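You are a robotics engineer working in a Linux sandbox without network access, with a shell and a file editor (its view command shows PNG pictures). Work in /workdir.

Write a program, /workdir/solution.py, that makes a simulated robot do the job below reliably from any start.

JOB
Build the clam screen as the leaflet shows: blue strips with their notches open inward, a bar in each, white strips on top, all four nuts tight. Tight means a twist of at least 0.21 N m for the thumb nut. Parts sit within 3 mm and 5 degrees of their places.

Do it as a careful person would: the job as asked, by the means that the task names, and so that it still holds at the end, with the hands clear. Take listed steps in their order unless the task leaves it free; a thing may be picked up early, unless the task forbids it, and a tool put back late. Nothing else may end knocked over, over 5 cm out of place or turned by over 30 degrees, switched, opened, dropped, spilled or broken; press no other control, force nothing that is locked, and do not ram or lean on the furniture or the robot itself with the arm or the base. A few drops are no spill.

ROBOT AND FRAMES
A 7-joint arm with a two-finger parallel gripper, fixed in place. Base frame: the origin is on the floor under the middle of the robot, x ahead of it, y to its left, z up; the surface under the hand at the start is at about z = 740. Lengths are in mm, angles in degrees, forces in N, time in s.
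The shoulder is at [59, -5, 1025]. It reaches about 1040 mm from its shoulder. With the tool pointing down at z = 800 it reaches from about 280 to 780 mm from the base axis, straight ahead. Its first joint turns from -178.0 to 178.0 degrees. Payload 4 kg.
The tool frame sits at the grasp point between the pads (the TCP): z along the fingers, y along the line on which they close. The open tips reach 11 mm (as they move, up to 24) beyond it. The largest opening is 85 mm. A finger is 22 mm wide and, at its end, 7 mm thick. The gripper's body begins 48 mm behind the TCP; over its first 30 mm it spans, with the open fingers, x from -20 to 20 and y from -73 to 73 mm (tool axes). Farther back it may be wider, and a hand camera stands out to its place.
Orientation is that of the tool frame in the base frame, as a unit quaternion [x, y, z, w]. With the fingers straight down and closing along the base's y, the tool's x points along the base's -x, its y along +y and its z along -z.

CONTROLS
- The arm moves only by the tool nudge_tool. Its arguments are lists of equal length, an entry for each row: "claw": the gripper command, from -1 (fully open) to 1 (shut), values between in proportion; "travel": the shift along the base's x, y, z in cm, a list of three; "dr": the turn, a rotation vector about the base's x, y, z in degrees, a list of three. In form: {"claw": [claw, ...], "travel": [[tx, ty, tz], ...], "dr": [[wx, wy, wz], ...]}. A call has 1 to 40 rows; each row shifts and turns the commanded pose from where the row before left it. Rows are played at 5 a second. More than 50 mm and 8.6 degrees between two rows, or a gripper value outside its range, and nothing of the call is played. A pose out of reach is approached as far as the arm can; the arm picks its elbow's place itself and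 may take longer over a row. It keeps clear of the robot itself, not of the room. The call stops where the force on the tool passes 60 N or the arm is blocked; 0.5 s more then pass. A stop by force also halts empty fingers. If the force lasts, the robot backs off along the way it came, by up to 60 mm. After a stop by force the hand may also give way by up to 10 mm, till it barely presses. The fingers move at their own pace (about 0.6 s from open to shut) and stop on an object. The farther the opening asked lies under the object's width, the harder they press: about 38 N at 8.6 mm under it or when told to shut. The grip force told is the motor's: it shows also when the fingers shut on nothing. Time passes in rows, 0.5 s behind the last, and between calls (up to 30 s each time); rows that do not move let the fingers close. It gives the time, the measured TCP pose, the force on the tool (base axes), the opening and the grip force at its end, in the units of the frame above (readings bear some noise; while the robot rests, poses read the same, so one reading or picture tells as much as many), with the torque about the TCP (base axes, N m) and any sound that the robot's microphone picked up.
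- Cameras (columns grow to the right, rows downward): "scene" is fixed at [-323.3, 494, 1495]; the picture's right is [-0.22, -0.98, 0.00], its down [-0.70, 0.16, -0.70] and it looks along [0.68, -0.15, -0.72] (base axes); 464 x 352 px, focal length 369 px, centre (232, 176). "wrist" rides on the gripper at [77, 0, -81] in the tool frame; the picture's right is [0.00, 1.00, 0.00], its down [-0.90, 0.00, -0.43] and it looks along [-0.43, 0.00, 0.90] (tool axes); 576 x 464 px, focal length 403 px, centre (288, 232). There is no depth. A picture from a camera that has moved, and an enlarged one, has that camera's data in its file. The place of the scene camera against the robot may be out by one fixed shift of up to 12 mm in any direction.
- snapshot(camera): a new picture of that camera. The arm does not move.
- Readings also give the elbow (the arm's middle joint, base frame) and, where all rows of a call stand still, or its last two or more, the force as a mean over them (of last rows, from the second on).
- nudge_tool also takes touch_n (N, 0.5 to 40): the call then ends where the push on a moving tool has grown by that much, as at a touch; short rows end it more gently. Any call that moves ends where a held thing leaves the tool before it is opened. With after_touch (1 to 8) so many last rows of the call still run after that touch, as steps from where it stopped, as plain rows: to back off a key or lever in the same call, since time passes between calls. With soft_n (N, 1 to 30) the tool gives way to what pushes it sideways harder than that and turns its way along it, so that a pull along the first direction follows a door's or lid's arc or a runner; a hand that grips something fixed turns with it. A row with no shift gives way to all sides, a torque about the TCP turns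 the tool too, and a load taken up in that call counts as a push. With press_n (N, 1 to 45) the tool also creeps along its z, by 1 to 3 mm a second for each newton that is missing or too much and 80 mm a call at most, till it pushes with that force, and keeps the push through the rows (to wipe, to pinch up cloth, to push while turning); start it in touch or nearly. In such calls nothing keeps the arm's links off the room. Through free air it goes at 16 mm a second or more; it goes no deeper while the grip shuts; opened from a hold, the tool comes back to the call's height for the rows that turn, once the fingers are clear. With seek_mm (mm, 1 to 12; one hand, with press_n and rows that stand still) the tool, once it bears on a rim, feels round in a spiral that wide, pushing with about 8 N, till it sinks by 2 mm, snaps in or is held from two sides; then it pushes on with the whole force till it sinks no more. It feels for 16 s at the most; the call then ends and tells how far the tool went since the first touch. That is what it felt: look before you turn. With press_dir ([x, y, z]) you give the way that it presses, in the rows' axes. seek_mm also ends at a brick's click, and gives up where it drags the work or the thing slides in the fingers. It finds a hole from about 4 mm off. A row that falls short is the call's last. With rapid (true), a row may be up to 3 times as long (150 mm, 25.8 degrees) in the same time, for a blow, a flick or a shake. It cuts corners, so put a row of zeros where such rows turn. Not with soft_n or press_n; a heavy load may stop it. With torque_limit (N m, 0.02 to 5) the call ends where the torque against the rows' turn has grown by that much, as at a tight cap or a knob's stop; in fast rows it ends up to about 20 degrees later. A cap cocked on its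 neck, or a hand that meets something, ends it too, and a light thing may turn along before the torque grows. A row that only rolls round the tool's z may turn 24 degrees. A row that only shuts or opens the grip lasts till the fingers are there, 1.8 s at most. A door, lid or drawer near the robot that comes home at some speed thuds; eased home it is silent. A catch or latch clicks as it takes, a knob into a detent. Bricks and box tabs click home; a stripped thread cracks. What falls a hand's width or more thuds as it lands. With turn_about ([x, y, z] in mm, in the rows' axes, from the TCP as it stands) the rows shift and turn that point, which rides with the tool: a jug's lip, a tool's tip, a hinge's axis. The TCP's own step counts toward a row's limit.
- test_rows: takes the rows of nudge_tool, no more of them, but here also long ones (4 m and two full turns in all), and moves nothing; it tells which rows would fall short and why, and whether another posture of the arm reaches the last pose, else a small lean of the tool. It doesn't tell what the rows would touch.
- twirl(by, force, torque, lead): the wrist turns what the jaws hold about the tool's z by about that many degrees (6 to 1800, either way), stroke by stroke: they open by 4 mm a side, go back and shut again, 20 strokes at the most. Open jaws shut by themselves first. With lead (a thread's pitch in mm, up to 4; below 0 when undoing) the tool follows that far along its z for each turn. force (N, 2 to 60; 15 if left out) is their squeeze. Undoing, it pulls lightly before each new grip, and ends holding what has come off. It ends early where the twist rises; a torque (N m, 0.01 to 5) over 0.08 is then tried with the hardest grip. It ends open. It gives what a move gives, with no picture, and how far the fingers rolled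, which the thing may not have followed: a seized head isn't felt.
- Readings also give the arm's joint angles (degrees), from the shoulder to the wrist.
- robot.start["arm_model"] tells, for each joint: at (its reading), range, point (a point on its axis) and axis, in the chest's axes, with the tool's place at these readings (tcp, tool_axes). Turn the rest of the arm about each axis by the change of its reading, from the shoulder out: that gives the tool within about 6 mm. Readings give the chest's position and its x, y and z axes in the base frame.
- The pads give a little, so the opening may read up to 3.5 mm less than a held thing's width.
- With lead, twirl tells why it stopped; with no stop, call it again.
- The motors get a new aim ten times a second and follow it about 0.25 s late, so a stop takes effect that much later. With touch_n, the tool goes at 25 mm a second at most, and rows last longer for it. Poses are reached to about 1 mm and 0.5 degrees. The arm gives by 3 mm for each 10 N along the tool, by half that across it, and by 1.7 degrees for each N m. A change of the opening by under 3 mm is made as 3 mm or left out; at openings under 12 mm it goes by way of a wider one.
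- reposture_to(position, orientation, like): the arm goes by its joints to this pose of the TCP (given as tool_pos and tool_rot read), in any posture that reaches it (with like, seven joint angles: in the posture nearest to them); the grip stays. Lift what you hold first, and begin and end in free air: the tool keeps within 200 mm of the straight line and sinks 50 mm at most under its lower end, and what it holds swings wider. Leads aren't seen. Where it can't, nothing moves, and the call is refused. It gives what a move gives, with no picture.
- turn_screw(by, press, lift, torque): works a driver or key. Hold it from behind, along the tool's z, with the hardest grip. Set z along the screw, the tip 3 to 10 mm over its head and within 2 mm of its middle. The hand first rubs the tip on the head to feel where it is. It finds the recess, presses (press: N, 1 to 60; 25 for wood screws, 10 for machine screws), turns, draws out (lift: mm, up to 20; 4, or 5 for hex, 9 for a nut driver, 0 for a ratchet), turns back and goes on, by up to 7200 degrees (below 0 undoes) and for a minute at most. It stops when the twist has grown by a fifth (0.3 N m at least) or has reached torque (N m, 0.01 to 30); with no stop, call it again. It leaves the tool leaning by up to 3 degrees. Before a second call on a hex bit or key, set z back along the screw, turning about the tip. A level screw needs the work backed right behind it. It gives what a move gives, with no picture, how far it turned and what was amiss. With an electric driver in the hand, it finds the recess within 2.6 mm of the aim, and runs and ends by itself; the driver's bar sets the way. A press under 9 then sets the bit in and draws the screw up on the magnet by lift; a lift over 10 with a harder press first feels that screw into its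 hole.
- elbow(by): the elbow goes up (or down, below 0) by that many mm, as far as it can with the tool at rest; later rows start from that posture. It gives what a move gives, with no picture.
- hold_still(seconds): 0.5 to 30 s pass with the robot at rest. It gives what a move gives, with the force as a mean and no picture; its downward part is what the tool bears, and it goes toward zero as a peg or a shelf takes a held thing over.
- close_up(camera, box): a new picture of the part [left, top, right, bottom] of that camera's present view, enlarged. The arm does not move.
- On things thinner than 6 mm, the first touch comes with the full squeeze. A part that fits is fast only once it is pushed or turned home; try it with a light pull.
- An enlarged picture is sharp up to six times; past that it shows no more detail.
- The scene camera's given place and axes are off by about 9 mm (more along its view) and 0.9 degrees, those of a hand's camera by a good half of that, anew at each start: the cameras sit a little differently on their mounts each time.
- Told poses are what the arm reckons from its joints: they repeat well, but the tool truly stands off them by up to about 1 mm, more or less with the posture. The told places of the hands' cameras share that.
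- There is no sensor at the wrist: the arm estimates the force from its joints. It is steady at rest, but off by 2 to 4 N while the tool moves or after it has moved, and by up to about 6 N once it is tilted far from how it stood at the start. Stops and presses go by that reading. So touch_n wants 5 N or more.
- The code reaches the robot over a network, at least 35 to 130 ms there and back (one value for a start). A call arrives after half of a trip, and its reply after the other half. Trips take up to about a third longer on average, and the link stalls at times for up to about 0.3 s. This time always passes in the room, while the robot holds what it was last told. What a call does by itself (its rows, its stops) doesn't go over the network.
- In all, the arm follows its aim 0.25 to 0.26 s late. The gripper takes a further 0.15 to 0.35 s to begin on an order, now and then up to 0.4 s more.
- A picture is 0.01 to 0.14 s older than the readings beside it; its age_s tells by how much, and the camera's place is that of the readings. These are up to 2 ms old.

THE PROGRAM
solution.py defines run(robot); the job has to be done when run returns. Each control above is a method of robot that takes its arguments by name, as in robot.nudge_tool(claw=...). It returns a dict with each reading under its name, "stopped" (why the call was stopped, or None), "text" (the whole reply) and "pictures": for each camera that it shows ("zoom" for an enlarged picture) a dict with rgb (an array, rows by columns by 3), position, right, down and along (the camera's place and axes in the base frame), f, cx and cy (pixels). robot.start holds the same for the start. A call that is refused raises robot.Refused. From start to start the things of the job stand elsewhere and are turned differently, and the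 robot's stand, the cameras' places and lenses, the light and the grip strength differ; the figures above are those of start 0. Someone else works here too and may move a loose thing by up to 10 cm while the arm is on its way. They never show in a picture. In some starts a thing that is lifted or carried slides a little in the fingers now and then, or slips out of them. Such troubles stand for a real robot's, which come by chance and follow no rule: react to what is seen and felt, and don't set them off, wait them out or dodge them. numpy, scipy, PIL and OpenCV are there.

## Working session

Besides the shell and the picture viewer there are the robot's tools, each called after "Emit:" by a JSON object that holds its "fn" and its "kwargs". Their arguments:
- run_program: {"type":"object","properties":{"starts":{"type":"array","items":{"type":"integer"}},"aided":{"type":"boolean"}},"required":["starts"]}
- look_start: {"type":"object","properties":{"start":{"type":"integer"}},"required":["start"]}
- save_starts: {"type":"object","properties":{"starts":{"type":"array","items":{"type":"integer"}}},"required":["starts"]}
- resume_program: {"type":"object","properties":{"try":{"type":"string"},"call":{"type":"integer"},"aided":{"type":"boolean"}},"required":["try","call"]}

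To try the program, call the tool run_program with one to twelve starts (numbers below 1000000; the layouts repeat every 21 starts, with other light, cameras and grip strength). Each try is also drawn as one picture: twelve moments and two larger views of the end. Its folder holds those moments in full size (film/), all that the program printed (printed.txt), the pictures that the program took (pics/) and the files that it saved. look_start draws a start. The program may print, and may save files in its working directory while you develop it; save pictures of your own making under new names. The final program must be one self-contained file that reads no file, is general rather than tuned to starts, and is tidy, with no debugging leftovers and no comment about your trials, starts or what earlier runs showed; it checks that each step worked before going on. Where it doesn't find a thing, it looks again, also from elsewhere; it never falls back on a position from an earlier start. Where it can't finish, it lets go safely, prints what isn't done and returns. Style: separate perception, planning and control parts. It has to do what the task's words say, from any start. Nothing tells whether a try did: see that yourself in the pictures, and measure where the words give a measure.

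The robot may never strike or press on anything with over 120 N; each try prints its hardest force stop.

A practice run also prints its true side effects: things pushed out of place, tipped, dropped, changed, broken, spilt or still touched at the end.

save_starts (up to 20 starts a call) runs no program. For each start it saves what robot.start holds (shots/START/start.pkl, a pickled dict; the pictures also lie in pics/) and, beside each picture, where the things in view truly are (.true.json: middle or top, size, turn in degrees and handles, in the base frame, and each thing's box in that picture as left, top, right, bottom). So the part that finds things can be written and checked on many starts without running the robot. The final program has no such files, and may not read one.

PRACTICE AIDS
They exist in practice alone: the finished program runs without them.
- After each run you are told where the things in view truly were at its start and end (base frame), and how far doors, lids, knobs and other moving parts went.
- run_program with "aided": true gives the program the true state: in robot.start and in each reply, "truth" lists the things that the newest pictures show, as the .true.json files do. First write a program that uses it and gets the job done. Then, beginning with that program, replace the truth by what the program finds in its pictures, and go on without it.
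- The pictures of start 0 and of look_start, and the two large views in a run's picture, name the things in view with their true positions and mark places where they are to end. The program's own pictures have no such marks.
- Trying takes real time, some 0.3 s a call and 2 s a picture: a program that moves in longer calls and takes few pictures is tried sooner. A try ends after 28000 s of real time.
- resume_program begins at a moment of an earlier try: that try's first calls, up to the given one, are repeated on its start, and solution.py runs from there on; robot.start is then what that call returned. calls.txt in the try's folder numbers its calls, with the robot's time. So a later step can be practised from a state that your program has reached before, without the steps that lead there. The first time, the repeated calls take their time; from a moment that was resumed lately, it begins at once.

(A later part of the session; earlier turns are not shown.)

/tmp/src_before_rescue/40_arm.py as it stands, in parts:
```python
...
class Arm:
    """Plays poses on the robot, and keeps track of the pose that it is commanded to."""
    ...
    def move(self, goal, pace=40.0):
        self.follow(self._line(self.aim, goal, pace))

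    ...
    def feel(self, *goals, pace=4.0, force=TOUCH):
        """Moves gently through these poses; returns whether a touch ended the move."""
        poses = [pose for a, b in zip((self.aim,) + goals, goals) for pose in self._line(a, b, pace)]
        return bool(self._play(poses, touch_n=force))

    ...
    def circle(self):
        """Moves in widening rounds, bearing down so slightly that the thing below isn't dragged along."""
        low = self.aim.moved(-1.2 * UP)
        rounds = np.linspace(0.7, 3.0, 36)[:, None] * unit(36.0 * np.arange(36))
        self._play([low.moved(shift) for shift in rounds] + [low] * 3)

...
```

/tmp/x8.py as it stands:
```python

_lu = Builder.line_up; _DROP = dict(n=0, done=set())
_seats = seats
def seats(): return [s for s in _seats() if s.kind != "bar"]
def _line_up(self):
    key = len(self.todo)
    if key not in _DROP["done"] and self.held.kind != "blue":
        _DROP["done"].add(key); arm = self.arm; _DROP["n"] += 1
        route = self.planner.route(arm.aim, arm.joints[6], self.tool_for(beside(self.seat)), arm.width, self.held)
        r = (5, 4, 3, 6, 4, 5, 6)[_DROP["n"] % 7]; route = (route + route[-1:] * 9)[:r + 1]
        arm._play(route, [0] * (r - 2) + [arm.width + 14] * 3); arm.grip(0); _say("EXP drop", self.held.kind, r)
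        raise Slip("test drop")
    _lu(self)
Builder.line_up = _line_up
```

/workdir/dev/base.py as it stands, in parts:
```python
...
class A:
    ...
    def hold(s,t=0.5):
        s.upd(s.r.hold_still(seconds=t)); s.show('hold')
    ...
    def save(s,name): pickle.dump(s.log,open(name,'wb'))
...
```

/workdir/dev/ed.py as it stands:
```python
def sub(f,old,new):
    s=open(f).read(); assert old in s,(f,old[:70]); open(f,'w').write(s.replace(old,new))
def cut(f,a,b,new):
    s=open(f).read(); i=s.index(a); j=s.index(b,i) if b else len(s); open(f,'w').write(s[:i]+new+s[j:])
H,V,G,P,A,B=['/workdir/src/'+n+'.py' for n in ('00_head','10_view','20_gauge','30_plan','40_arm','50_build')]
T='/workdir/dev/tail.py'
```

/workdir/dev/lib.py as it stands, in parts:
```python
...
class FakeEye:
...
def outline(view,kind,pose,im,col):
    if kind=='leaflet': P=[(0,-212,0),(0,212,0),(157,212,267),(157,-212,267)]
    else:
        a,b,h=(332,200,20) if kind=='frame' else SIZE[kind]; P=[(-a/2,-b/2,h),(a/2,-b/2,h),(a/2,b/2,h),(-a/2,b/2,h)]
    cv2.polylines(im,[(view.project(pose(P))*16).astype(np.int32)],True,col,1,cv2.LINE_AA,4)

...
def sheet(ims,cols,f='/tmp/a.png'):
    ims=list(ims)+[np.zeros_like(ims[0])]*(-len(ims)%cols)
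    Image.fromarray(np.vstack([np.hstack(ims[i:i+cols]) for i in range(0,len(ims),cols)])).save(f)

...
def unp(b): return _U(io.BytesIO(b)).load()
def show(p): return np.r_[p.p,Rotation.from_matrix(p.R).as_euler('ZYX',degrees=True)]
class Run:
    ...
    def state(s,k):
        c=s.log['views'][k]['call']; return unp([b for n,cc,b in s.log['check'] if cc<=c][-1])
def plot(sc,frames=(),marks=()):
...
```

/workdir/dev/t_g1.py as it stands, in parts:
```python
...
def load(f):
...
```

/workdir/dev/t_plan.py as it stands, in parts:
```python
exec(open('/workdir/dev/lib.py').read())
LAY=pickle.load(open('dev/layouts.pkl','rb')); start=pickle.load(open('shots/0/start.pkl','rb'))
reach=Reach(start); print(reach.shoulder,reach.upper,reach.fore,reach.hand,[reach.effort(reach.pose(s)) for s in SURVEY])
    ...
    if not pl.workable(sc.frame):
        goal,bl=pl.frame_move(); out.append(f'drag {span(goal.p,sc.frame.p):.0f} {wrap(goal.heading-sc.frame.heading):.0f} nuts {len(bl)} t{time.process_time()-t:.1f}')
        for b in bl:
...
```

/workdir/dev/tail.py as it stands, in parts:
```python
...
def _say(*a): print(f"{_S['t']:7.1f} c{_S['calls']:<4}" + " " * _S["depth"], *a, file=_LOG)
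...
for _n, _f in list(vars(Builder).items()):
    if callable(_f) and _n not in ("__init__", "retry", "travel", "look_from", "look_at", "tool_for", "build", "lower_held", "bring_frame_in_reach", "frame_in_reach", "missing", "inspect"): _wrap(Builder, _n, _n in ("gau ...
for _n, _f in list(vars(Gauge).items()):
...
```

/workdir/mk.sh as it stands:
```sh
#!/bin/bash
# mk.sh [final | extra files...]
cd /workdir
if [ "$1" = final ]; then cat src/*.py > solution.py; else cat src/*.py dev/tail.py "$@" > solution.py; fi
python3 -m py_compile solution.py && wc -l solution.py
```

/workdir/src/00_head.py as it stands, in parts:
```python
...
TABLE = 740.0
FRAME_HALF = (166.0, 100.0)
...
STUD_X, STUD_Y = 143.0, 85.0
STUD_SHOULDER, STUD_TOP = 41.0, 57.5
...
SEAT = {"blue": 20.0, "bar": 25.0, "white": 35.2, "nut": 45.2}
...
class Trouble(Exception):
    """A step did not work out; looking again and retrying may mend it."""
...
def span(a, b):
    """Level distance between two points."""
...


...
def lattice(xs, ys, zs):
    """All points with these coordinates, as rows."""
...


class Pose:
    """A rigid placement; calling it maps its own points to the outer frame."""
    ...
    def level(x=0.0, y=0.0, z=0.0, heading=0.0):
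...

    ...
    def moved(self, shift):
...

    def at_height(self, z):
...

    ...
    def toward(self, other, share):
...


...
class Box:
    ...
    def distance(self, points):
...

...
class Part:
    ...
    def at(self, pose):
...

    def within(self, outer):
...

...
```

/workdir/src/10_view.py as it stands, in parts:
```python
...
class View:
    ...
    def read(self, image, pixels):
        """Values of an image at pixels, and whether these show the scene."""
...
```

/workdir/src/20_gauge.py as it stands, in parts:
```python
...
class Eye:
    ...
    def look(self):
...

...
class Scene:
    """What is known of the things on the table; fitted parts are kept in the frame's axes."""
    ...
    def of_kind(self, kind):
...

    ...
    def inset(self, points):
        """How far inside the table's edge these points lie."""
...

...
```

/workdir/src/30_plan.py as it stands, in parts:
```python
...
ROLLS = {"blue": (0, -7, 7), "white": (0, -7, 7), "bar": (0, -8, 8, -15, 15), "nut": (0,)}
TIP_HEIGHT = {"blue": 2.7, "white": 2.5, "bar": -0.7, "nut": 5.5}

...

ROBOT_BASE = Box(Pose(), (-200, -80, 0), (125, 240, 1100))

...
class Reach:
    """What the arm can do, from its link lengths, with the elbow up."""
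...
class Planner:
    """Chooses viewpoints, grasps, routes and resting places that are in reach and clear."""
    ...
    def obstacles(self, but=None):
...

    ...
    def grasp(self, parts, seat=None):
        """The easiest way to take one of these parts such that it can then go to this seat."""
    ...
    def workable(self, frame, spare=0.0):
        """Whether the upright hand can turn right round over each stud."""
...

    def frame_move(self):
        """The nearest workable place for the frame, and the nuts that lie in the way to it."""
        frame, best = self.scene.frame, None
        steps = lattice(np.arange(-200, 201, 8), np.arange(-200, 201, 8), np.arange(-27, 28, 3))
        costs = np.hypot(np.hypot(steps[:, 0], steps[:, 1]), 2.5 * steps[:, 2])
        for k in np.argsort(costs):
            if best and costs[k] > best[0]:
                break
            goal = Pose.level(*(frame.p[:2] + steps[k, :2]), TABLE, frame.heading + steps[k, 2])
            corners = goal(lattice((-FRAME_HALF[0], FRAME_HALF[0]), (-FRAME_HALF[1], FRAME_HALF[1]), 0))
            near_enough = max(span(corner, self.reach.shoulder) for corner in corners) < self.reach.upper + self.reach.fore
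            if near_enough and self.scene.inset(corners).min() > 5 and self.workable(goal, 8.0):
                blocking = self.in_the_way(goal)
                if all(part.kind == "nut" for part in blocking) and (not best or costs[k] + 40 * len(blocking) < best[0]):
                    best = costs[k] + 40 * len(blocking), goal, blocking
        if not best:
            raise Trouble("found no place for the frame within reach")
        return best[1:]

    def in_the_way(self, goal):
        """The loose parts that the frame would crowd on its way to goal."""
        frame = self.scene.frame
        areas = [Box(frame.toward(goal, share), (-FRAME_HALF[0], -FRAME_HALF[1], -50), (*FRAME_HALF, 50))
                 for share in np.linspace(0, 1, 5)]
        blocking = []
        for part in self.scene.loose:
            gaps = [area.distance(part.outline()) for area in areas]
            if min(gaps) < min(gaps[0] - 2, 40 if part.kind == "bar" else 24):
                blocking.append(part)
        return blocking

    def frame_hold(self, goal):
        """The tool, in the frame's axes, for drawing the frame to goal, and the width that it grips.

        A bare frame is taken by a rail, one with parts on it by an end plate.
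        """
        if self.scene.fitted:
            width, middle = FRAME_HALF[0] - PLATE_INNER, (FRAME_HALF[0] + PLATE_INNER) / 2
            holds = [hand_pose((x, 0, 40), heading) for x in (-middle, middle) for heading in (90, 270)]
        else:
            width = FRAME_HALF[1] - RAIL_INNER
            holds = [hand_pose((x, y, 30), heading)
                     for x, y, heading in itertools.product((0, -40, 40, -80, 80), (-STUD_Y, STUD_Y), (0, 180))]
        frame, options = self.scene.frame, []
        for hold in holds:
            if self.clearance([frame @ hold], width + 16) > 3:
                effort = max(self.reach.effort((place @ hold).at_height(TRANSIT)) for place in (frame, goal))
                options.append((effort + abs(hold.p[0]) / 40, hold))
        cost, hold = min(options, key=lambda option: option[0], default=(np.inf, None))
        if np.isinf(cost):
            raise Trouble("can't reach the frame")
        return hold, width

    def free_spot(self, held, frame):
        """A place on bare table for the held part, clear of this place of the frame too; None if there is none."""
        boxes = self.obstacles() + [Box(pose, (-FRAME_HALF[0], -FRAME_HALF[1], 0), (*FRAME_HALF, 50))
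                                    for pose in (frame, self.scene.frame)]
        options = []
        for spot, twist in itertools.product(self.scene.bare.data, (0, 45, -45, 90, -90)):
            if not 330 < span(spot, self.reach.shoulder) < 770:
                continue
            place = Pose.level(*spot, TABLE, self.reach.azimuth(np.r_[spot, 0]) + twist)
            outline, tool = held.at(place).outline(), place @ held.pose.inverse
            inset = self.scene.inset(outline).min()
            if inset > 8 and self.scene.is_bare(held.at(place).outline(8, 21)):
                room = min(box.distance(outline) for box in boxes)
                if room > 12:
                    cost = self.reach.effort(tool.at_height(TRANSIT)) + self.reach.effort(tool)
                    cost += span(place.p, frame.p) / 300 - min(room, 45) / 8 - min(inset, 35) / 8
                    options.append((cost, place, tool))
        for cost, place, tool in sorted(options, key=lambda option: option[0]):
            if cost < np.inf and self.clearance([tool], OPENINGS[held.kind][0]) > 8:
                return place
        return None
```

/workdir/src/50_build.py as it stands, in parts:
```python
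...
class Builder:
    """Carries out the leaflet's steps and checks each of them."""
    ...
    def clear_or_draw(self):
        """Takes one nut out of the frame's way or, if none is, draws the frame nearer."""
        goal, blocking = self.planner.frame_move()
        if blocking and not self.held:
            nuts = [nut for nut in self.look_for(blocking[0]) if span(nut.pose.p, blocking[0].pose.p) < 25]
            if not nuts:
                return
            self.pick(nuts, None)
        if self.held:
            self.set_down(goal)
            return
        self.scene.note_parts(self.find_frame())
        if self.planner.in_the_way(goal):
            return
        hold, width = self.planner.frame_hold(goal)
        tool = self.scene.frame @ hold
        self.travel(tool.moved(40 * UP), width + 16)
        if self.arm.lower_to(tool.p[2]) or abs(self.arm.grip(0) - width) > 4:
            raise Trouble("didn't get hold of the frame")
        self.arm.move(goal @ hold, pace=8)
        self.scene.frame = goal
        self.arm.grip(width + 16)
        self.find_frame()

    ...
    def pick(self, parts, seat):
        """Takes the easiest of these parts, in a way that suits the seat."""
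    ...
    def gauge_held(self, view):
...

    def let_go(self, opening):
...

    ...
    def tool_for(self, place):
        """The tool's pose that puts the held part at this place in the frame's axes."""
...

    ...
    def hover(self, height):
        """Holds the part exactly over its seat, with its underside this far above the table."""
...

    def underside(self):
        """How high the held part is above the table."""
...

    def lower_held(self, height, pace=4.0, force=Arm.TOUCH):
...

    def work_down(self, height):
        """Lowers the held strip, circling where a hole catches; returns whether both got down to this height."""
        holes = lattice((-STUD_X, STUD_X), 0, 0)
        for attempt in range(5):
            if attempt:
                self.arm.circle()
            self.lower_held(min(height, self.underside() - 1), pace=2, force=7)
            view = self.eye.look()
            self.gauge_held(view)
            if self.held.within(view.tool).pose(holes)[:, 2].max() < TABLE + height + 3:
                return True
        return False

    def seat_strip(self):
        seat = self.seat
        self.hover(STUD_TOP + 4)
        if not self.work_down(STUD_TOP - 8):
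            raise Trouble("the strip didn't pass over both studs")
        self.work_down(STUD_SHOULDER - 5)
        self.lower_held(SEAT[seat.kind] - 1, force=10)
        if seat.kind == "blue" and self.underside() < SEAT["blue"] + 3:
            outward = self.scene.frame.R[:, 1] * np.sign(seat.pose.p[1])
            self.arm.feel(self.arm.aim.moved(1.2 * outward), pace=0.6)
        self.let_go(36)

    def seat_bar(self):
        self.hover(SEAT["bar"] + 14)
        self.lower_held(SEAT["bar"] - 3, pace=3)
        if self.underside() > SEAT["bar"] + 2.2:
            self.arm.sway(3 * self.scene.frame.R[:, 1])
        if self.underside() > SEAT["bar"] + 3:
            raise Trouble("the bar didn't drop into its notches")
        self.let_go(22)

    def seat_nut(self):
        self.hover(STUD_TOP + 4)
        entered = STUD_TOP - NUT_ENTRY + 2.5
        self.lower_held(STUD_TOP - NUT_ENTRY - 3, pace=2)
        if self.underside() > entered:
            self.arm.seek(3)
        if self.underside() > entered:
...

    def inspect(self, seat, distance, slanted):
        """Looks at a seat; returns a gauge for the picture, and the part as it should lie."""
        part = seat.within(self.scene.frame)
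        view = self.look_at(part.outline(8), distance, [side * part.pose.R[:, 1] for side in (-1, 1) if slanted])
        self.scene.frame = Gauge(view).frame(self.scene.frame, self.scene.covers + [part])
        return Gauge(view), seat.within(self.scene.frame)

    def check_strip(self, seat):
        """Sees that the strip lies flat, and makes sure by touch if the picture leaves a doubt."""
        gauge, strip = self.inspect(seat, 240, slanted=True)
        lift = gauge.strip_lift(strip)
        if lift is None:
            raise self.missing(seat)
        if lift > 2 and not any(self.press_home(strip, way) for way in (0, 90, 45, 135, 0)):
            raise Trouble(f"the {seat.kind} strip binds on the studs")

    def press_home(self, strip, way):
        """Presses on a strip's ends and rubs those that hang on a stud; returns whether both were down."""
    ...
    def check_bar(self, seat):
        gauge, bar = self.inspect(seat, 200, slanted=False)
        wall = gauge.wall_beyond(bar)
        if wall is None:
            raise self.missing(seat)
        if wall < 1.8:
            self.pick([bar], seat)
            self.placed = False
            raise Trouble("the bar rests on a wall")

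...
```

View /tmp/a.png

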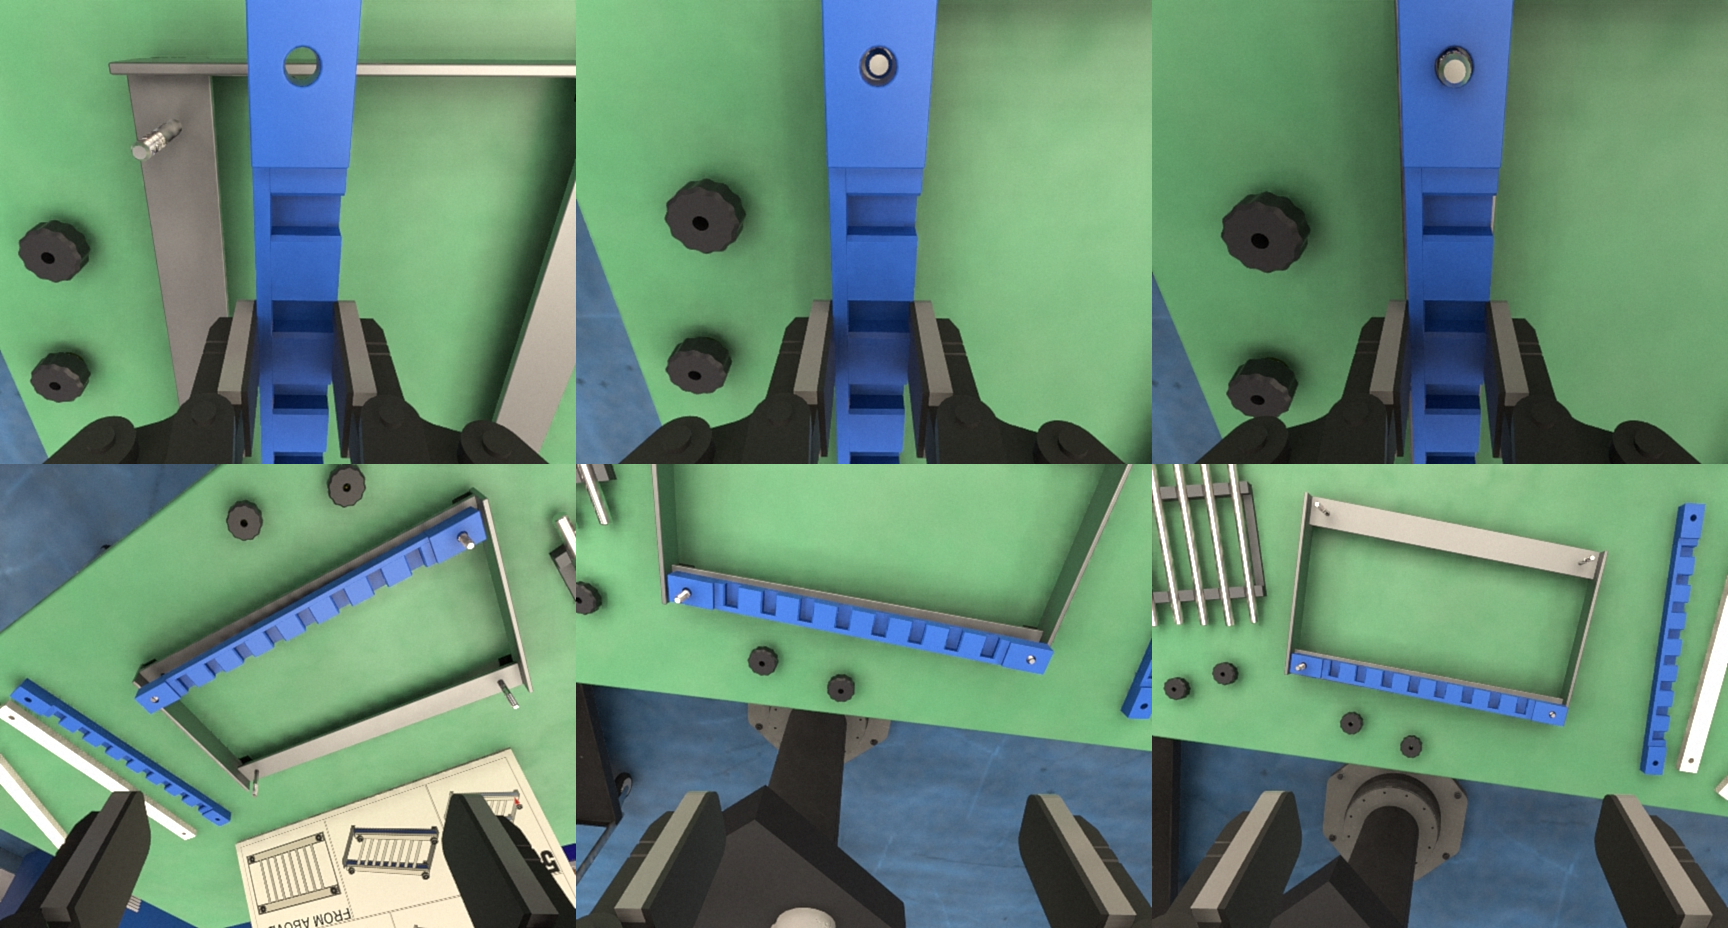

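```bash
cd /workdir && cat > /tmp/t3.py <<'EOF'
import re,glob,numpy as np
for f in sorted(glob.glob('/workdir/runs/02[0-5]_*/log.txt')):
    out=[];on=False
    for l in open(f):
        if '> seat_strip' in l: on=True; out.append('\n   |')
        if '> let_go' in l: on=False
        if on and '= part' in l:
            v=[float(x) for x in re.search(r'\[(.*)\]',l).group(1).split()]
            out.append(f'{v[2]-740:.1f}/far{v[2]-740+143*np.sin(np.radians(v[4])):.1f}')
        if on and ' nudge 39 ' in l: out.append('O')
        m=re.search(r'c\d+ +u ([\d.]+)',l)
        if m and out and not out[-1].startswith('u') and not out[-1].startswith('L'): out.append('u'+m.group(1))
        if 'strip_lift' in l and not out[-1].startswith('L'): out.append('L'+l.split()[-1])
    print(f.split('/')[3],' '.join(out))
EOF
python3 /tmp/t3.py
```

```text
020_start48 
   | 49.3/far48.6 u34.9 L17.84 
   | 49.6/far49.3 u39.9 L21.45 
   | 49.8/far50.0 u40.5 L3.72 
   | 49.1/far49.1 u40.0 L7.20
021_start48 
022_start46 
   | 48.9/far48.4 35.5/far34.3 u19.0 L0.94 
   | 49.5/far49.9 35.8/far36.6 u19.4 L0.70 
   | 49.3/far49.2 35.9/far36.0 u35.6 L0.70 
   | 48.5/far47.5 35.5/far34.8 u34.6 L1.44
022_start50 
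   | 48.7/far48.8 36.2/far37.0 u19.3 L0.56 
   | 48.7/far47.9 36.0/far36.3 u27.1 L21.89 
   | 49.3/far48.6 40.4/far39.6 O 36.1/far35.0 u34.0 L2.28 
   | 49.1/far49.9 35.6/far36.4 u34.4 L0.43
022_start59 
   | 49.7/far49.8 38.9/far37.3 O 36.9/far35.7 u20.2 L1.29 
   | 49.1/far49.0 36.0/far35.6 u18.8 L0.29
022_start69 
023_start22 
   | 49.3/far49.0 35.5/far35.0 u19.2 L0.58
024_start22 
   | 49.0/far48.2 36.0/far35.2 u19.3 L0.41 
   | 50.6/far51.1 36.2/far37.1 u19.8 L0.38
025_start48 
025_start59 
   | 50.0/far50.3 36.9/far38.7 u27.9 L24.49
```

```bash
cd /workdir && cat > /tmp/t4.py <<'EOF'
exec(open('/workdir/dev/lib.py').read())
r=Run('025_start48'); st=r.state(18); start=pickle.load(open('shots/0/start.pkl','rb'))
sc=Scene(); sc.__dict__.update(st['scene']); reach=Reach(start); reach.__dict__.update(st['reach']); pl=Planner(sc,FakeEye(),reach)
print(reach.shoulder, show(sc.frame), show(sc.leaflet))
frame=sc.frame
steps = lattice(np.arange(-200, 201, 8), np.arange(-200, 201, 8), np.arange(-27, 28, 3))
costs = np.hypot(np.hypot(steps[:, 0], steps[:, 1]), 2.5 * steps[:, 2])
rows=[]
for k in np.argsort(costs):
    if steps[k,0]>20 or steps[k,1]>20: continue
    goal = Pose.level(*(frame.p[:2] + steps[k, :2]), TABLE, frame.heading + steps[k, 2])
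    corners = goal(lattice((-FRAME_HALF[0], FRAME_HALF[0]), (-FRAME_HALF[1], FRAME_HALF[1]), 0))
    if not pl.workable(goal,0): continue
    areas = [Box(frame.toward(goal, share), (-FRAME_HALF[0], -FRAME_HALF[1], -50), (*FRAME_HALF, 50)) for share in np.linspace(0, 1, 5)]
    g={kk:min(a.distance(p.outline()) for a in areas for p in sc.of_kind(kk)) for kk in ('bar','blue','nut')}
    rows.append((costs[k],*steps[k],max(span(c, reach.shoulder) for c in corners)-reach.upper-reach.fore,sc.inset(corners).min(),pl.workable(goal,4),pl.workable(goal,8),g['bar'],g['blue'],g['nut']))
    if len(rows)>600: break
rows=np.array(rows); print(len(rows)); print(rows[:12].round()); ok=rows[(rows[:,7]>0)]; print(len(ok)); print(ok[np.argsort(-np.minimum(ok[:,8]-40,ok[:,9]-24))][:12].round())
print({kk:min(Box(frame, (-FRAME_HALF[0], -FRAME_HALF[1], -50), (*FRAME_HALF, 50)).distance(p.outline()) for p in sc.of_kind(kk)) for kk in ('bar','blue','nut')})
Image.fromarray(plot(sc,[Pose.level(526,356,740,134.3)])).save('/tmp/a.png')
EOF
python3 /tmp/t4.py
```

```text
[  60.     0.1 1024.8] [614.   460.   740.   119.31   0.     0.  ] [736.09 577.06 740.    46.13   0.     0.  ]
601
[[115. -96. -56.  12.  -5.  46.   0.   0.   8.  22. -45.]
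 [115. -80. -80.   9.  -8.  33.   0.   0.  30.  21. -50.]
 [116. -88. -72.   9.  -6.  33.   0.   0.  22.  22. -50.]
 [116. -72. -88.   9.  -6.  32.   0.   0.  38.  18. -50.]
 [118. -96. -64.   9.  -5.  33.   0.   0.  10.  22. -50.]
 [118. -88. -72.  12.  -6.  41.   0.   0.  22.  22. -50.]
 [119. -96. -64.  12.  -9.  41.   1.   0.  14.  22. -50.]
 [120. -88. -80.   6.  -5.  19.   0.   0.  24.  21. -50.]
 [120. -80. -88.   6.  -7.  19.   0.   0.  32.  19. -50.]
 [121. -96. -72.   6.  -4.  19.   0.   0.  13.  22. -50.]
 [121. -72. -96.   6.  -8.  19.   1.   0.  40.  10. -50.]
 [121. -88. -80.   9. -12.  27.   1.   1.  24.  22. -50.]]
388
[[ 149.  -96. -104.   18.  -14.   11.    1.    1.   38.   22.  -50.]
 [ 157.  -96. -112.   21.  -12.   -2.    1.    1.   40.   22.  -50.]
 [ 146.  -96. -104.   15.  -20.   20.    1.    1.   38.   21.  -50.]
 [ 143.  -96.  -96.   18.  -11.   17.    1.    1.   37.   22.  -50.]
 [ 154.  -96. -112.   18.  -18.    6.    1.    1.   40.   21.  -50.]
 [ 145.  -96. -104.   12.  -27.   12.    1.    1.   36.   20.  -50.]
 [ 141.  -88. -104.   15.  -13.   26.    1.    1.   41.   20.  -50.]
 [ 157. -104. -112.   15.  -31.    9.    1.    1.   36.   21.  -50.]
 [ 156. -104. -112.   12.  -38.    1.    1.    1.   36.   20.  -50.]
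 [ 149.  -88. -112.   18.  -10.   12.    1.    1.   43.   20.  -50.]
 [ 152.  -96. -112.   15.  -24.   14.    1.    1.   40.   20.  -50.]
 [ 134.  -88.  -96.   12.  -17.   24.    1.    1.   35.   20.  -50.]]
{'bar': 54.69640471920926, 'blue': 22.119776567486348, 'nut': 24.997202383245053}
```

View /tmp/a.png

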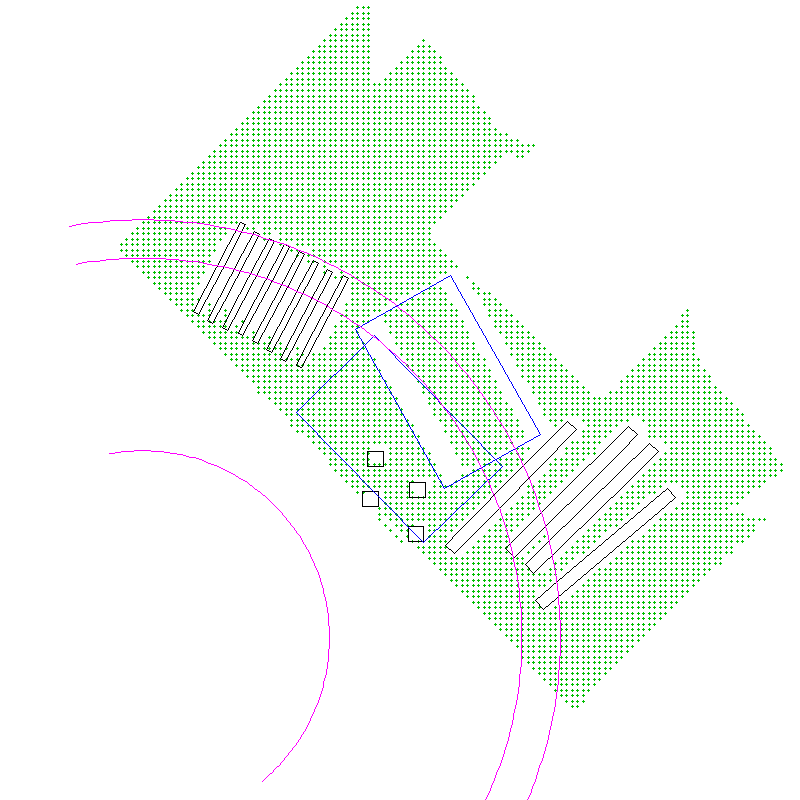

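```bash
cd /workdir && cp -r src /tmp/src_025 && cat > /tmp/e3.py <<'EOF'
exec(open('/workdir/dev/ed.py').read())
sub(P, '''TIP_HEIGHT = {''', '''ROOM = {"blue": 24.0, "white": 24.0, "bar": 40.0, "nut": 24.0}
ROOM_SLACK = 10.0
TIP_HEIGHT = {''')
sub(P, '''ROBOT_BASE = ''', '''def swept(frame, goal, margin=0.0):
    """The areas that the frame covers on its way to goal."""
    x, y = np.add(FRAME_HALF, margin)
    return [Box(frame.toward(goal, share), (-x, -y, -50), (x, y, 50)) for share in np.linspace(0, 1, 5)]


ROBOT_BASE = ''')
cut(P, '    def frame_move(self', '    def frame_hold', '''    def frame_move(self):
        """The workable place that the frame can be drawn to most easily, with only nuts in the way."""
        frame, best, least = self.scene.frame, None, np.inf
        steps = lattice(np.arange(-200, 201, 8), np.arange(-200, 201, 8), np.arange(-27, 28, 3))
        lengths = np.linalg.norm(steps * (1, 1, 2.5), axis=1)
        for k in np.argsort(lengths):
            if lengths[k] > least:
                break
            goal = Pose.level(*(frame.p[:2] + steps[k, :2]), TABLE, frame.heading + steps[k, 2])
            corners = goal(lattice(*[(-half, half) for half in FRAME_HALF], 0))
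            if self.scene.inset(corners).min() > 5 and self.workable(goal, 8.0):
                cost = lengths[k] + sum(4 * lack if lack <= ROOM_SLACK else 40 if part.kind == "nut" else np.inf
                                        for part, lack in self._crowding(goal))
                if cost < least:
                    best, least = goal, cost
        if best is None:
            raise Trouble("found no place for the frame within reach")
        return best

    def _crowding(self, goal):
        """Each loose part, with how much of the room beside it the frame would take on its way to goal."""
        areas = swept(self.scene.frame, goal)
        for part in self.scene.loose:
            gaps = [area.distance(part.outline()) for area in areas]
            yield part, max(0.0, min(gaps[0], ROOM[part.kind]) - min(gaps))

    def in_the_way(self, goal):
        return [part for part, lack in self._crowding(goal) if lack > ROOM_SLACK]

''')
sub(P, '''        """A place on bare table for the held part, clear of this place of the frame too; None if there is none."""
        boxes = self.obstacles() + [Box(pose, (-FRAME_HALF[0], -FRAME_HALF[1], 0), (*FRAME_HALF, 50))
                                    for pose in (frame, self.scene.frame)]
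''', '''        """A place on bare table for the held part, off the frame's way to this place; None if there is none."""
        boxes = self.obstacles() + swept(self.scene.frame, frame, 6.0)
''')
sub(B, '''        goal, blocking = self.planner.frame_move()
''', '''        goal = self.planner.frame_move()
        blocking = self.planner.in_the_way(goal)
''')
cut(B, '    def work_down(self', '    def seat_bar', '''    def work_down(self, height):
        """Lowers the held strip, circling where a hole catches; returns whether both got down to this height."""
        holes = lattice((-STUD_X, STUD_X), 0, 0)
        for attempt in range(5):
            if attempt:
                self.arm.circle()
            self.lower_held(min(height, self.underside() - 1), pace=2, force=7)
            view = self.eye.look()
            self.gauge_held(view)
            if self.held.within(view.tool).pose(holes)[:, 2].max() < TABLE + height + 3:
                return True
        return False

    def work_home(self):
        """Works the held strip over the studs' shoulders; if one end stays up, lifts it level again.

        A hole that rests on a shoulder only tips the strip in the fingers, too slightly to be felt or seen.
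        """
        home = SEAT[self.seat.kind]
        self.work_down(STUD_SHOULDER - 5.5)
        self.arm.circle()
        self.lower_held(home - 1, force=10)
        if self.underside() < home + 4:
            return True
        self.gauge_held(self.eye.look())
        self.arm.move(self.tool_for(self.seat.pose.at_height(STUD_SHOULDER + 3)), pace=4)
        self.gauge_held(self.eye.look())
        return False

    def seat_strip(self):
        self.hover(STUD_TOP + 4)
        if not self.work_down(STUD_TOP - 8):
            raise Trouble("the strip didn't pass over both studs")
        if not any(self.work_home() for _ in range(3)):
            raise Trouble("the strip catches on a stud's shoulder")
        if self.seat.kind == "blue":
            outward = self.scene.frame.R[:, 1] * np.sign(self.seat.pose.p[1])
            self.arm.feel(self.arm.aim.moved(1.2 * outward), pace=0.6)
        self.let_go(36)

''')
sub(B, '''        if lift > 2 and not any(self.press_home(strip, way) for way in (0, 90, 45, 135, 0)):
            raise Trouble(f"the {seat.kind} strip binds on the studs")
''', '''        if lift > 2 and not any(self.press_home(strip, way) for way in (90, 0, 45, 135)):
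            self.take_off(strip, seat)
            raise Trouble(f"the {seat.kind} strip binds on the studs")
''')
sub(B, '''            self.pick([bar], seat)
            self.placed = False
''', '''            self.take_off(bar, seat)
''')
sub(B, '''    def inspect(self''', '''    def take_off(self, part, seat):
        self.pick([part], seat)
        self.placed = False

    def inspect(self''')
sub(T, '"touch_top", "work_down"', '"touch_top", "work_down", "work_home"')
sub('/workdir/dev/t_plan.py', "goal,bl=pl.frame_move();", "goal=pl.frame_move(); bl=pl.in_the_way(goal);")
EOF
python3 /tmp/e3.py
cat > /tmp/t5.py <<'EOF'
exec(open('/workdir/dev/lib.py').read())
ims=[]
for name in sys.argv[1:]:
    r=Run(name); st=unp(r.log['check'][0][2]); start=pickle.load(open('shots/0/start.pkl','rb'))
    sc=Scene(); sc.__dict__.update(st['scene']); reach=Reach(start); reach.__dict__.update(st['reach']); pl=Planner(sc,FakeEye(),reach)
    for _ in range(8):
        t=time.process_time(); goal=pl.frame_move(); bl=pl.in_the_way(goal); print(name,show(goal)[[0,1,3]],len(bl),[(p.kind,round(l)) for p,l in pl._crowding(goal) if l>0],round(time.process_time()-t,1))
        if not bl: break
        p,g=pl.grasp(bl[:1]); sc.loose.remove(p); held=g.part.at(g.hold.inverse); sp=pl.free_spot(held,goal); print('  ->',sp and sp.p[:2]); sc.loose.append(held.at(sp))
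    ims.append(plot(sc,[goal])[100:750,50:800])
sheet(ims,2)
EOF
python3 /tmp/t5.py 025_start48 018_start48 025_start59 022_start69
```

```text
025_start48 [525.83 355.99 134.31] 4 [('blue', 2), ('nut', 74), ('nut', 74), ('nut', 45), ('nut', 30)] 8.4
  -> [680. 100.]
025_start48 [525.83 355.99 134.31] 3 [('blue', 2), ('nut', 74), ('nut', 45), ('nut', 30)] 8.4
  -> [120. 680.]
025_start48 [525.83 355.99 134.31] 2 [('blue', 2), ('nut', 45), ('nut', 30)] 7.7
  -> [730.  50.]
025_start48 [525.83 355.99 134.31] 1 [('blue', 2), ('nut', 30)] 6.2
  -> [320. 460.]
025_start48 [525.83 355.99 134.31] 0 [('blue', 2)] 3.8
018_start48 [525.19 356.02 134.53] 4 [('blue', 1), ('nut', 74), ('nut', 74), ('nut', 45), ('nut', 30)] 8.7
  -> [680. 100.]
018_start48 [525.19 356.02 134.53] 3 [('blue', 1), ('nut', 74), ('nut', 45), ('nut', 30)] 8.4
  -> [130. 680.]
018_start48 [525.19 356.02 134.53] 2 [('blue', 1), ('nut', 45), ('nut', 30)] 7.8
  -> [730.  50.]
018_start48 [525.19 356.02 134.53] 1 [('blue', 1), ('nut', 30)] 6.0
  -> [320. 460.]
018_start48 [525.19 356.02 134.53] 0 [('blue', 1)] 3.3
025_start59 [500.19 409.13 132.31] 0 [] 0.4
022_start69 [525.53 355.83 134.32] 4 [('blue', 1), ('nut', 74), ('nut', 74), ('nut', 44), ('nut', 31)] 8.3
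  -> [680. 100.]
022_start69 [525.53 355.83 134.32] 3 [('blue', 1), ('nut', 74), ('nut', 44), ('nut', 31)] 8.0
  -> [130. 680.]
022_start69 [525.53 355.83 134.32] 2 [('blue', 1), ('nut', 44), ('nut', 31)] 7.4
  -> [730.  50.]
022_start69 [525.53 355.83 134.32] 1 [('blue', 1), ('nut', 31)] 5.8
  -> [320. 460.]
022_start69 [525.53 355.83 134.32] 0 [('blue', 1)] 3.3
```

View /tmp/a.png

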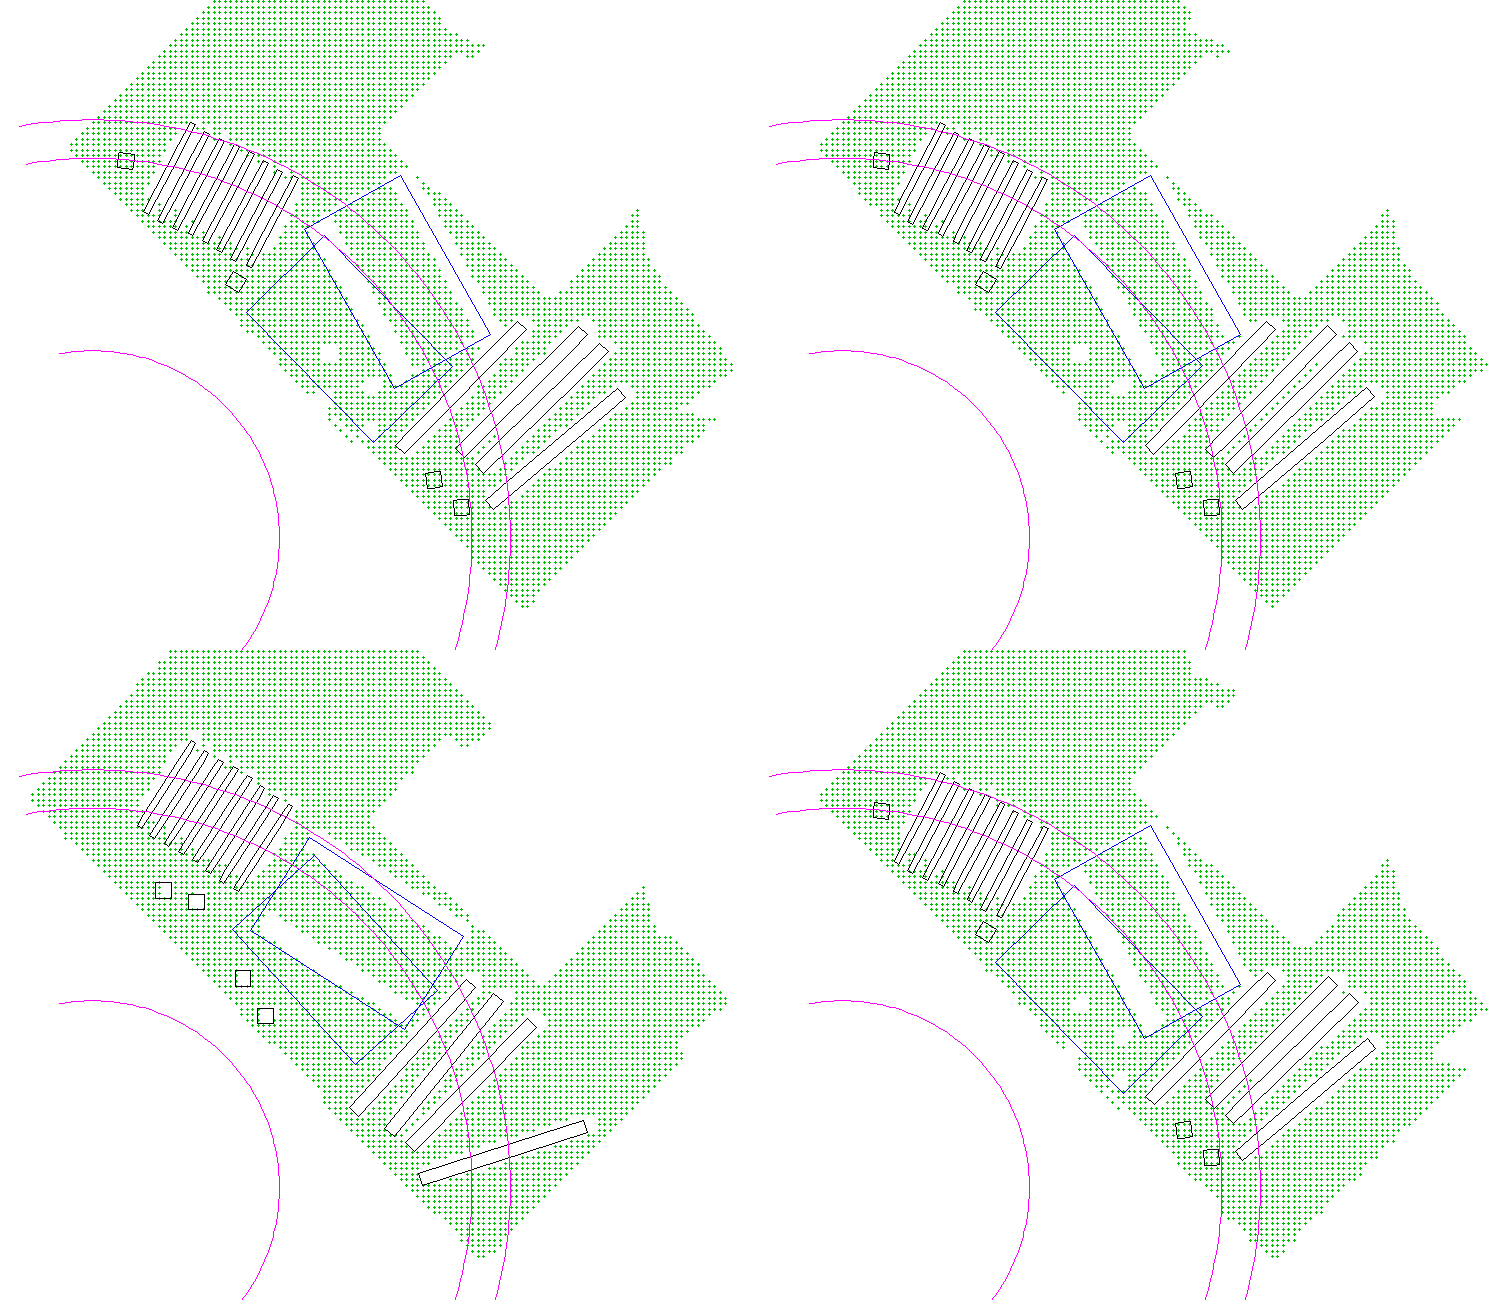

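```bash
cd /workdir && cat > /tmp/x9.py <<'EOF'

_wh = Builder.work_home; _SEEN = set()
def _work_home(self):
    key = len(self.todo)
    if key in _SEEN: return _wh(self)
    _SEEN.add(key); arm = self.arm
    hole = (arm.aim @ self.held.pose)((STUD_X, 0, 0))
    arm.move(Pose(hole) @ Pose.level(heading=0.35) @ Pose(-hole) @ arm.aim); _say("EXP skew")
    c = Arm.circle; Arm.circle = lambda s: None
    try: return _wh(self)
    finally: Arm.circle = c
Builder.work_home = _work_home
EOF
./mk.sh /tmp/x8.py /tmp/x9.py
```

```text
1989 solution.py
```

Emit:
{"fn": "run_program", "kwargs": {"starts": [48,59], "aided": true}}

```text
start 48: the program ran to its end; ended at 671 s after 244 calls; force stops 0; side effects: screen clamp0 is still touched; picture: runs/026_start48/film.png
truly, at the start (base frame, mm): screen frame middle [614.0, 460.0, 769.0], turned -60.0 degrees; steel bar middle [198.0, 666.0, 750.0], turned -28.0 degrees; steel bar middle [224.0, 650.0, 750.0], turned -28.0 degrees; steel bar middle [251.0, 637.0, 750.0], turned -28.0 degrees; steel bar middle [279.0, 626.0, 750.0], turned -28.0 degrees; steel bar middle [306.0, 613.0, 750.0], turned -28.0 degrees; steel bar middle [331.0, 597.0, 750.0], turned -28.0 degrees; steel bar middle [357.0, 580.0, 750.0], turned -28.0 degrees; steel bar middle [384.0, 568.0, 750.0], turned -28.0 degrees; notched strip middle [727.0, 266.0, 748.0], turned 46.0 degrees; clamp strip middle [874.0, 229.0, 745.0], turned 44.0 degrees; notched strip middle [837.0, 259.0, 748.0], turned -135.0 degrees; clamp strip middle [899.0, 155.0, 745.0], turned 41.0 degrees; thumb nut middle [482.0, 320.0, 748.0], turned -93.0 degrees; thumb nut middle [558.0, 264.0, 748.0], turned -56.0 degrees; thumb nut middle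 [556.0, 184.0, 748.0], turned 130.0 degrees
truly, at the end (base frame, mm): screen frame middle [528.0, 352.0, 769.0], turned -45.0 degrees; steel bar middle [198.0, 666.0, 750.0], turned -28.0 degrees; steel bar middle [224.0, 650.0, 750.0], turned -28.0 degrees; steel bar middle [251.0, 637.0, 750.0], turned -28.0 degrees; steel bar middle [279.0, 626.0, 750.0], turned -28.0 degrees; steel bar middle [306.0, 613.0, 750.0], turned -28.0 degrees; steel bar middle [331.0, 597.0, 750.0], turned -28.0 degrees; steel bar middle [357.0, 580.0, 750.0], turned -28.0 degrees; steel bar middle [384.0, 568.0, 750.0], turned -28.0 degrees; notched strip middle [468.0, 291.0, 768.0], turned 135.0 degrees; clamp strip middle [654.0, 164.0, 813.0], turned -135.0 degrees; notched strip middle [589.0, 412.0, 768.0], turned -45.0 degrees; clamp strip middle [899.0, 155.0, 745.0], turned 41.0 degrees; thumb nut middle [680.0, 100.0, 748.0], turned -114.0 degrees; thumb nut middle [730.0, 50.0, 748.0], turned -77.0 degrees; thumb nut middle [121.0, 671.0, 748.0], turned -175.0 degrees
Not finished: the arm fell short of its goal. Still to fit: white, white, nut, nut, nut, nut.
Could not withdraw the hand: the arm fell short of its goal.
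troubles: 13

start 59: the program ran to its end; ended at 1592 s after 644 calls; force stops 0; side effects: none; picture: runs/026_start59/film.png
truly, at the start (base frame, mm): screen frame middle [540.0, 457.0, 769.0], turned -33.0 degrees; steel bar middle [193.0, 728.0, 750.0], turned -33.0 degrees; steel bar middle [216.0, 709.0, 750.0], turned -33.0 degrees; steel bar middle [242.0, 693.0, 750.0], turned -33.0 degrees; steel bar middle [269.0, 680.0, 750.0], turned -33.0 degrees; steel bar middle [294.0, 664.0, 750.0], turned -33.0 degrees; steel bar middle [318.0, 645.0, 750.0], turned -33.0 degrees; steel bar middle [342.0, 626.0, 750.0], turned -33.0 degrees; steel bar middle [368.0, 611.0, 750.0], turned -33.0 degrees; notched strip middle [640.0, 249.0, 748.0], turned 47.0 degrees; clamp strip middle [745.0, 181.0, 745.0], turned 45.0 degrees; notched strip middle [696.0, 217.0, 748.0], turned 51.0 degrees; clamp strip middle [805.0, 58.0, 745.0], turned -163.0 degrees; thumb nut middle [249.0, 511.0, 748.0], turned 52.0 degrees; thumb nut middle [333.0, 372.0, 748.0], turned 10.0 degrees; thumb nut middle [188.0, 533.0, 748.0], turned 21.0 degrees
truly, at the end (base frame, mm): 
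Not finished: the arm fell short of its goal. Still to fit: nut, nut.
troubles: 18
```

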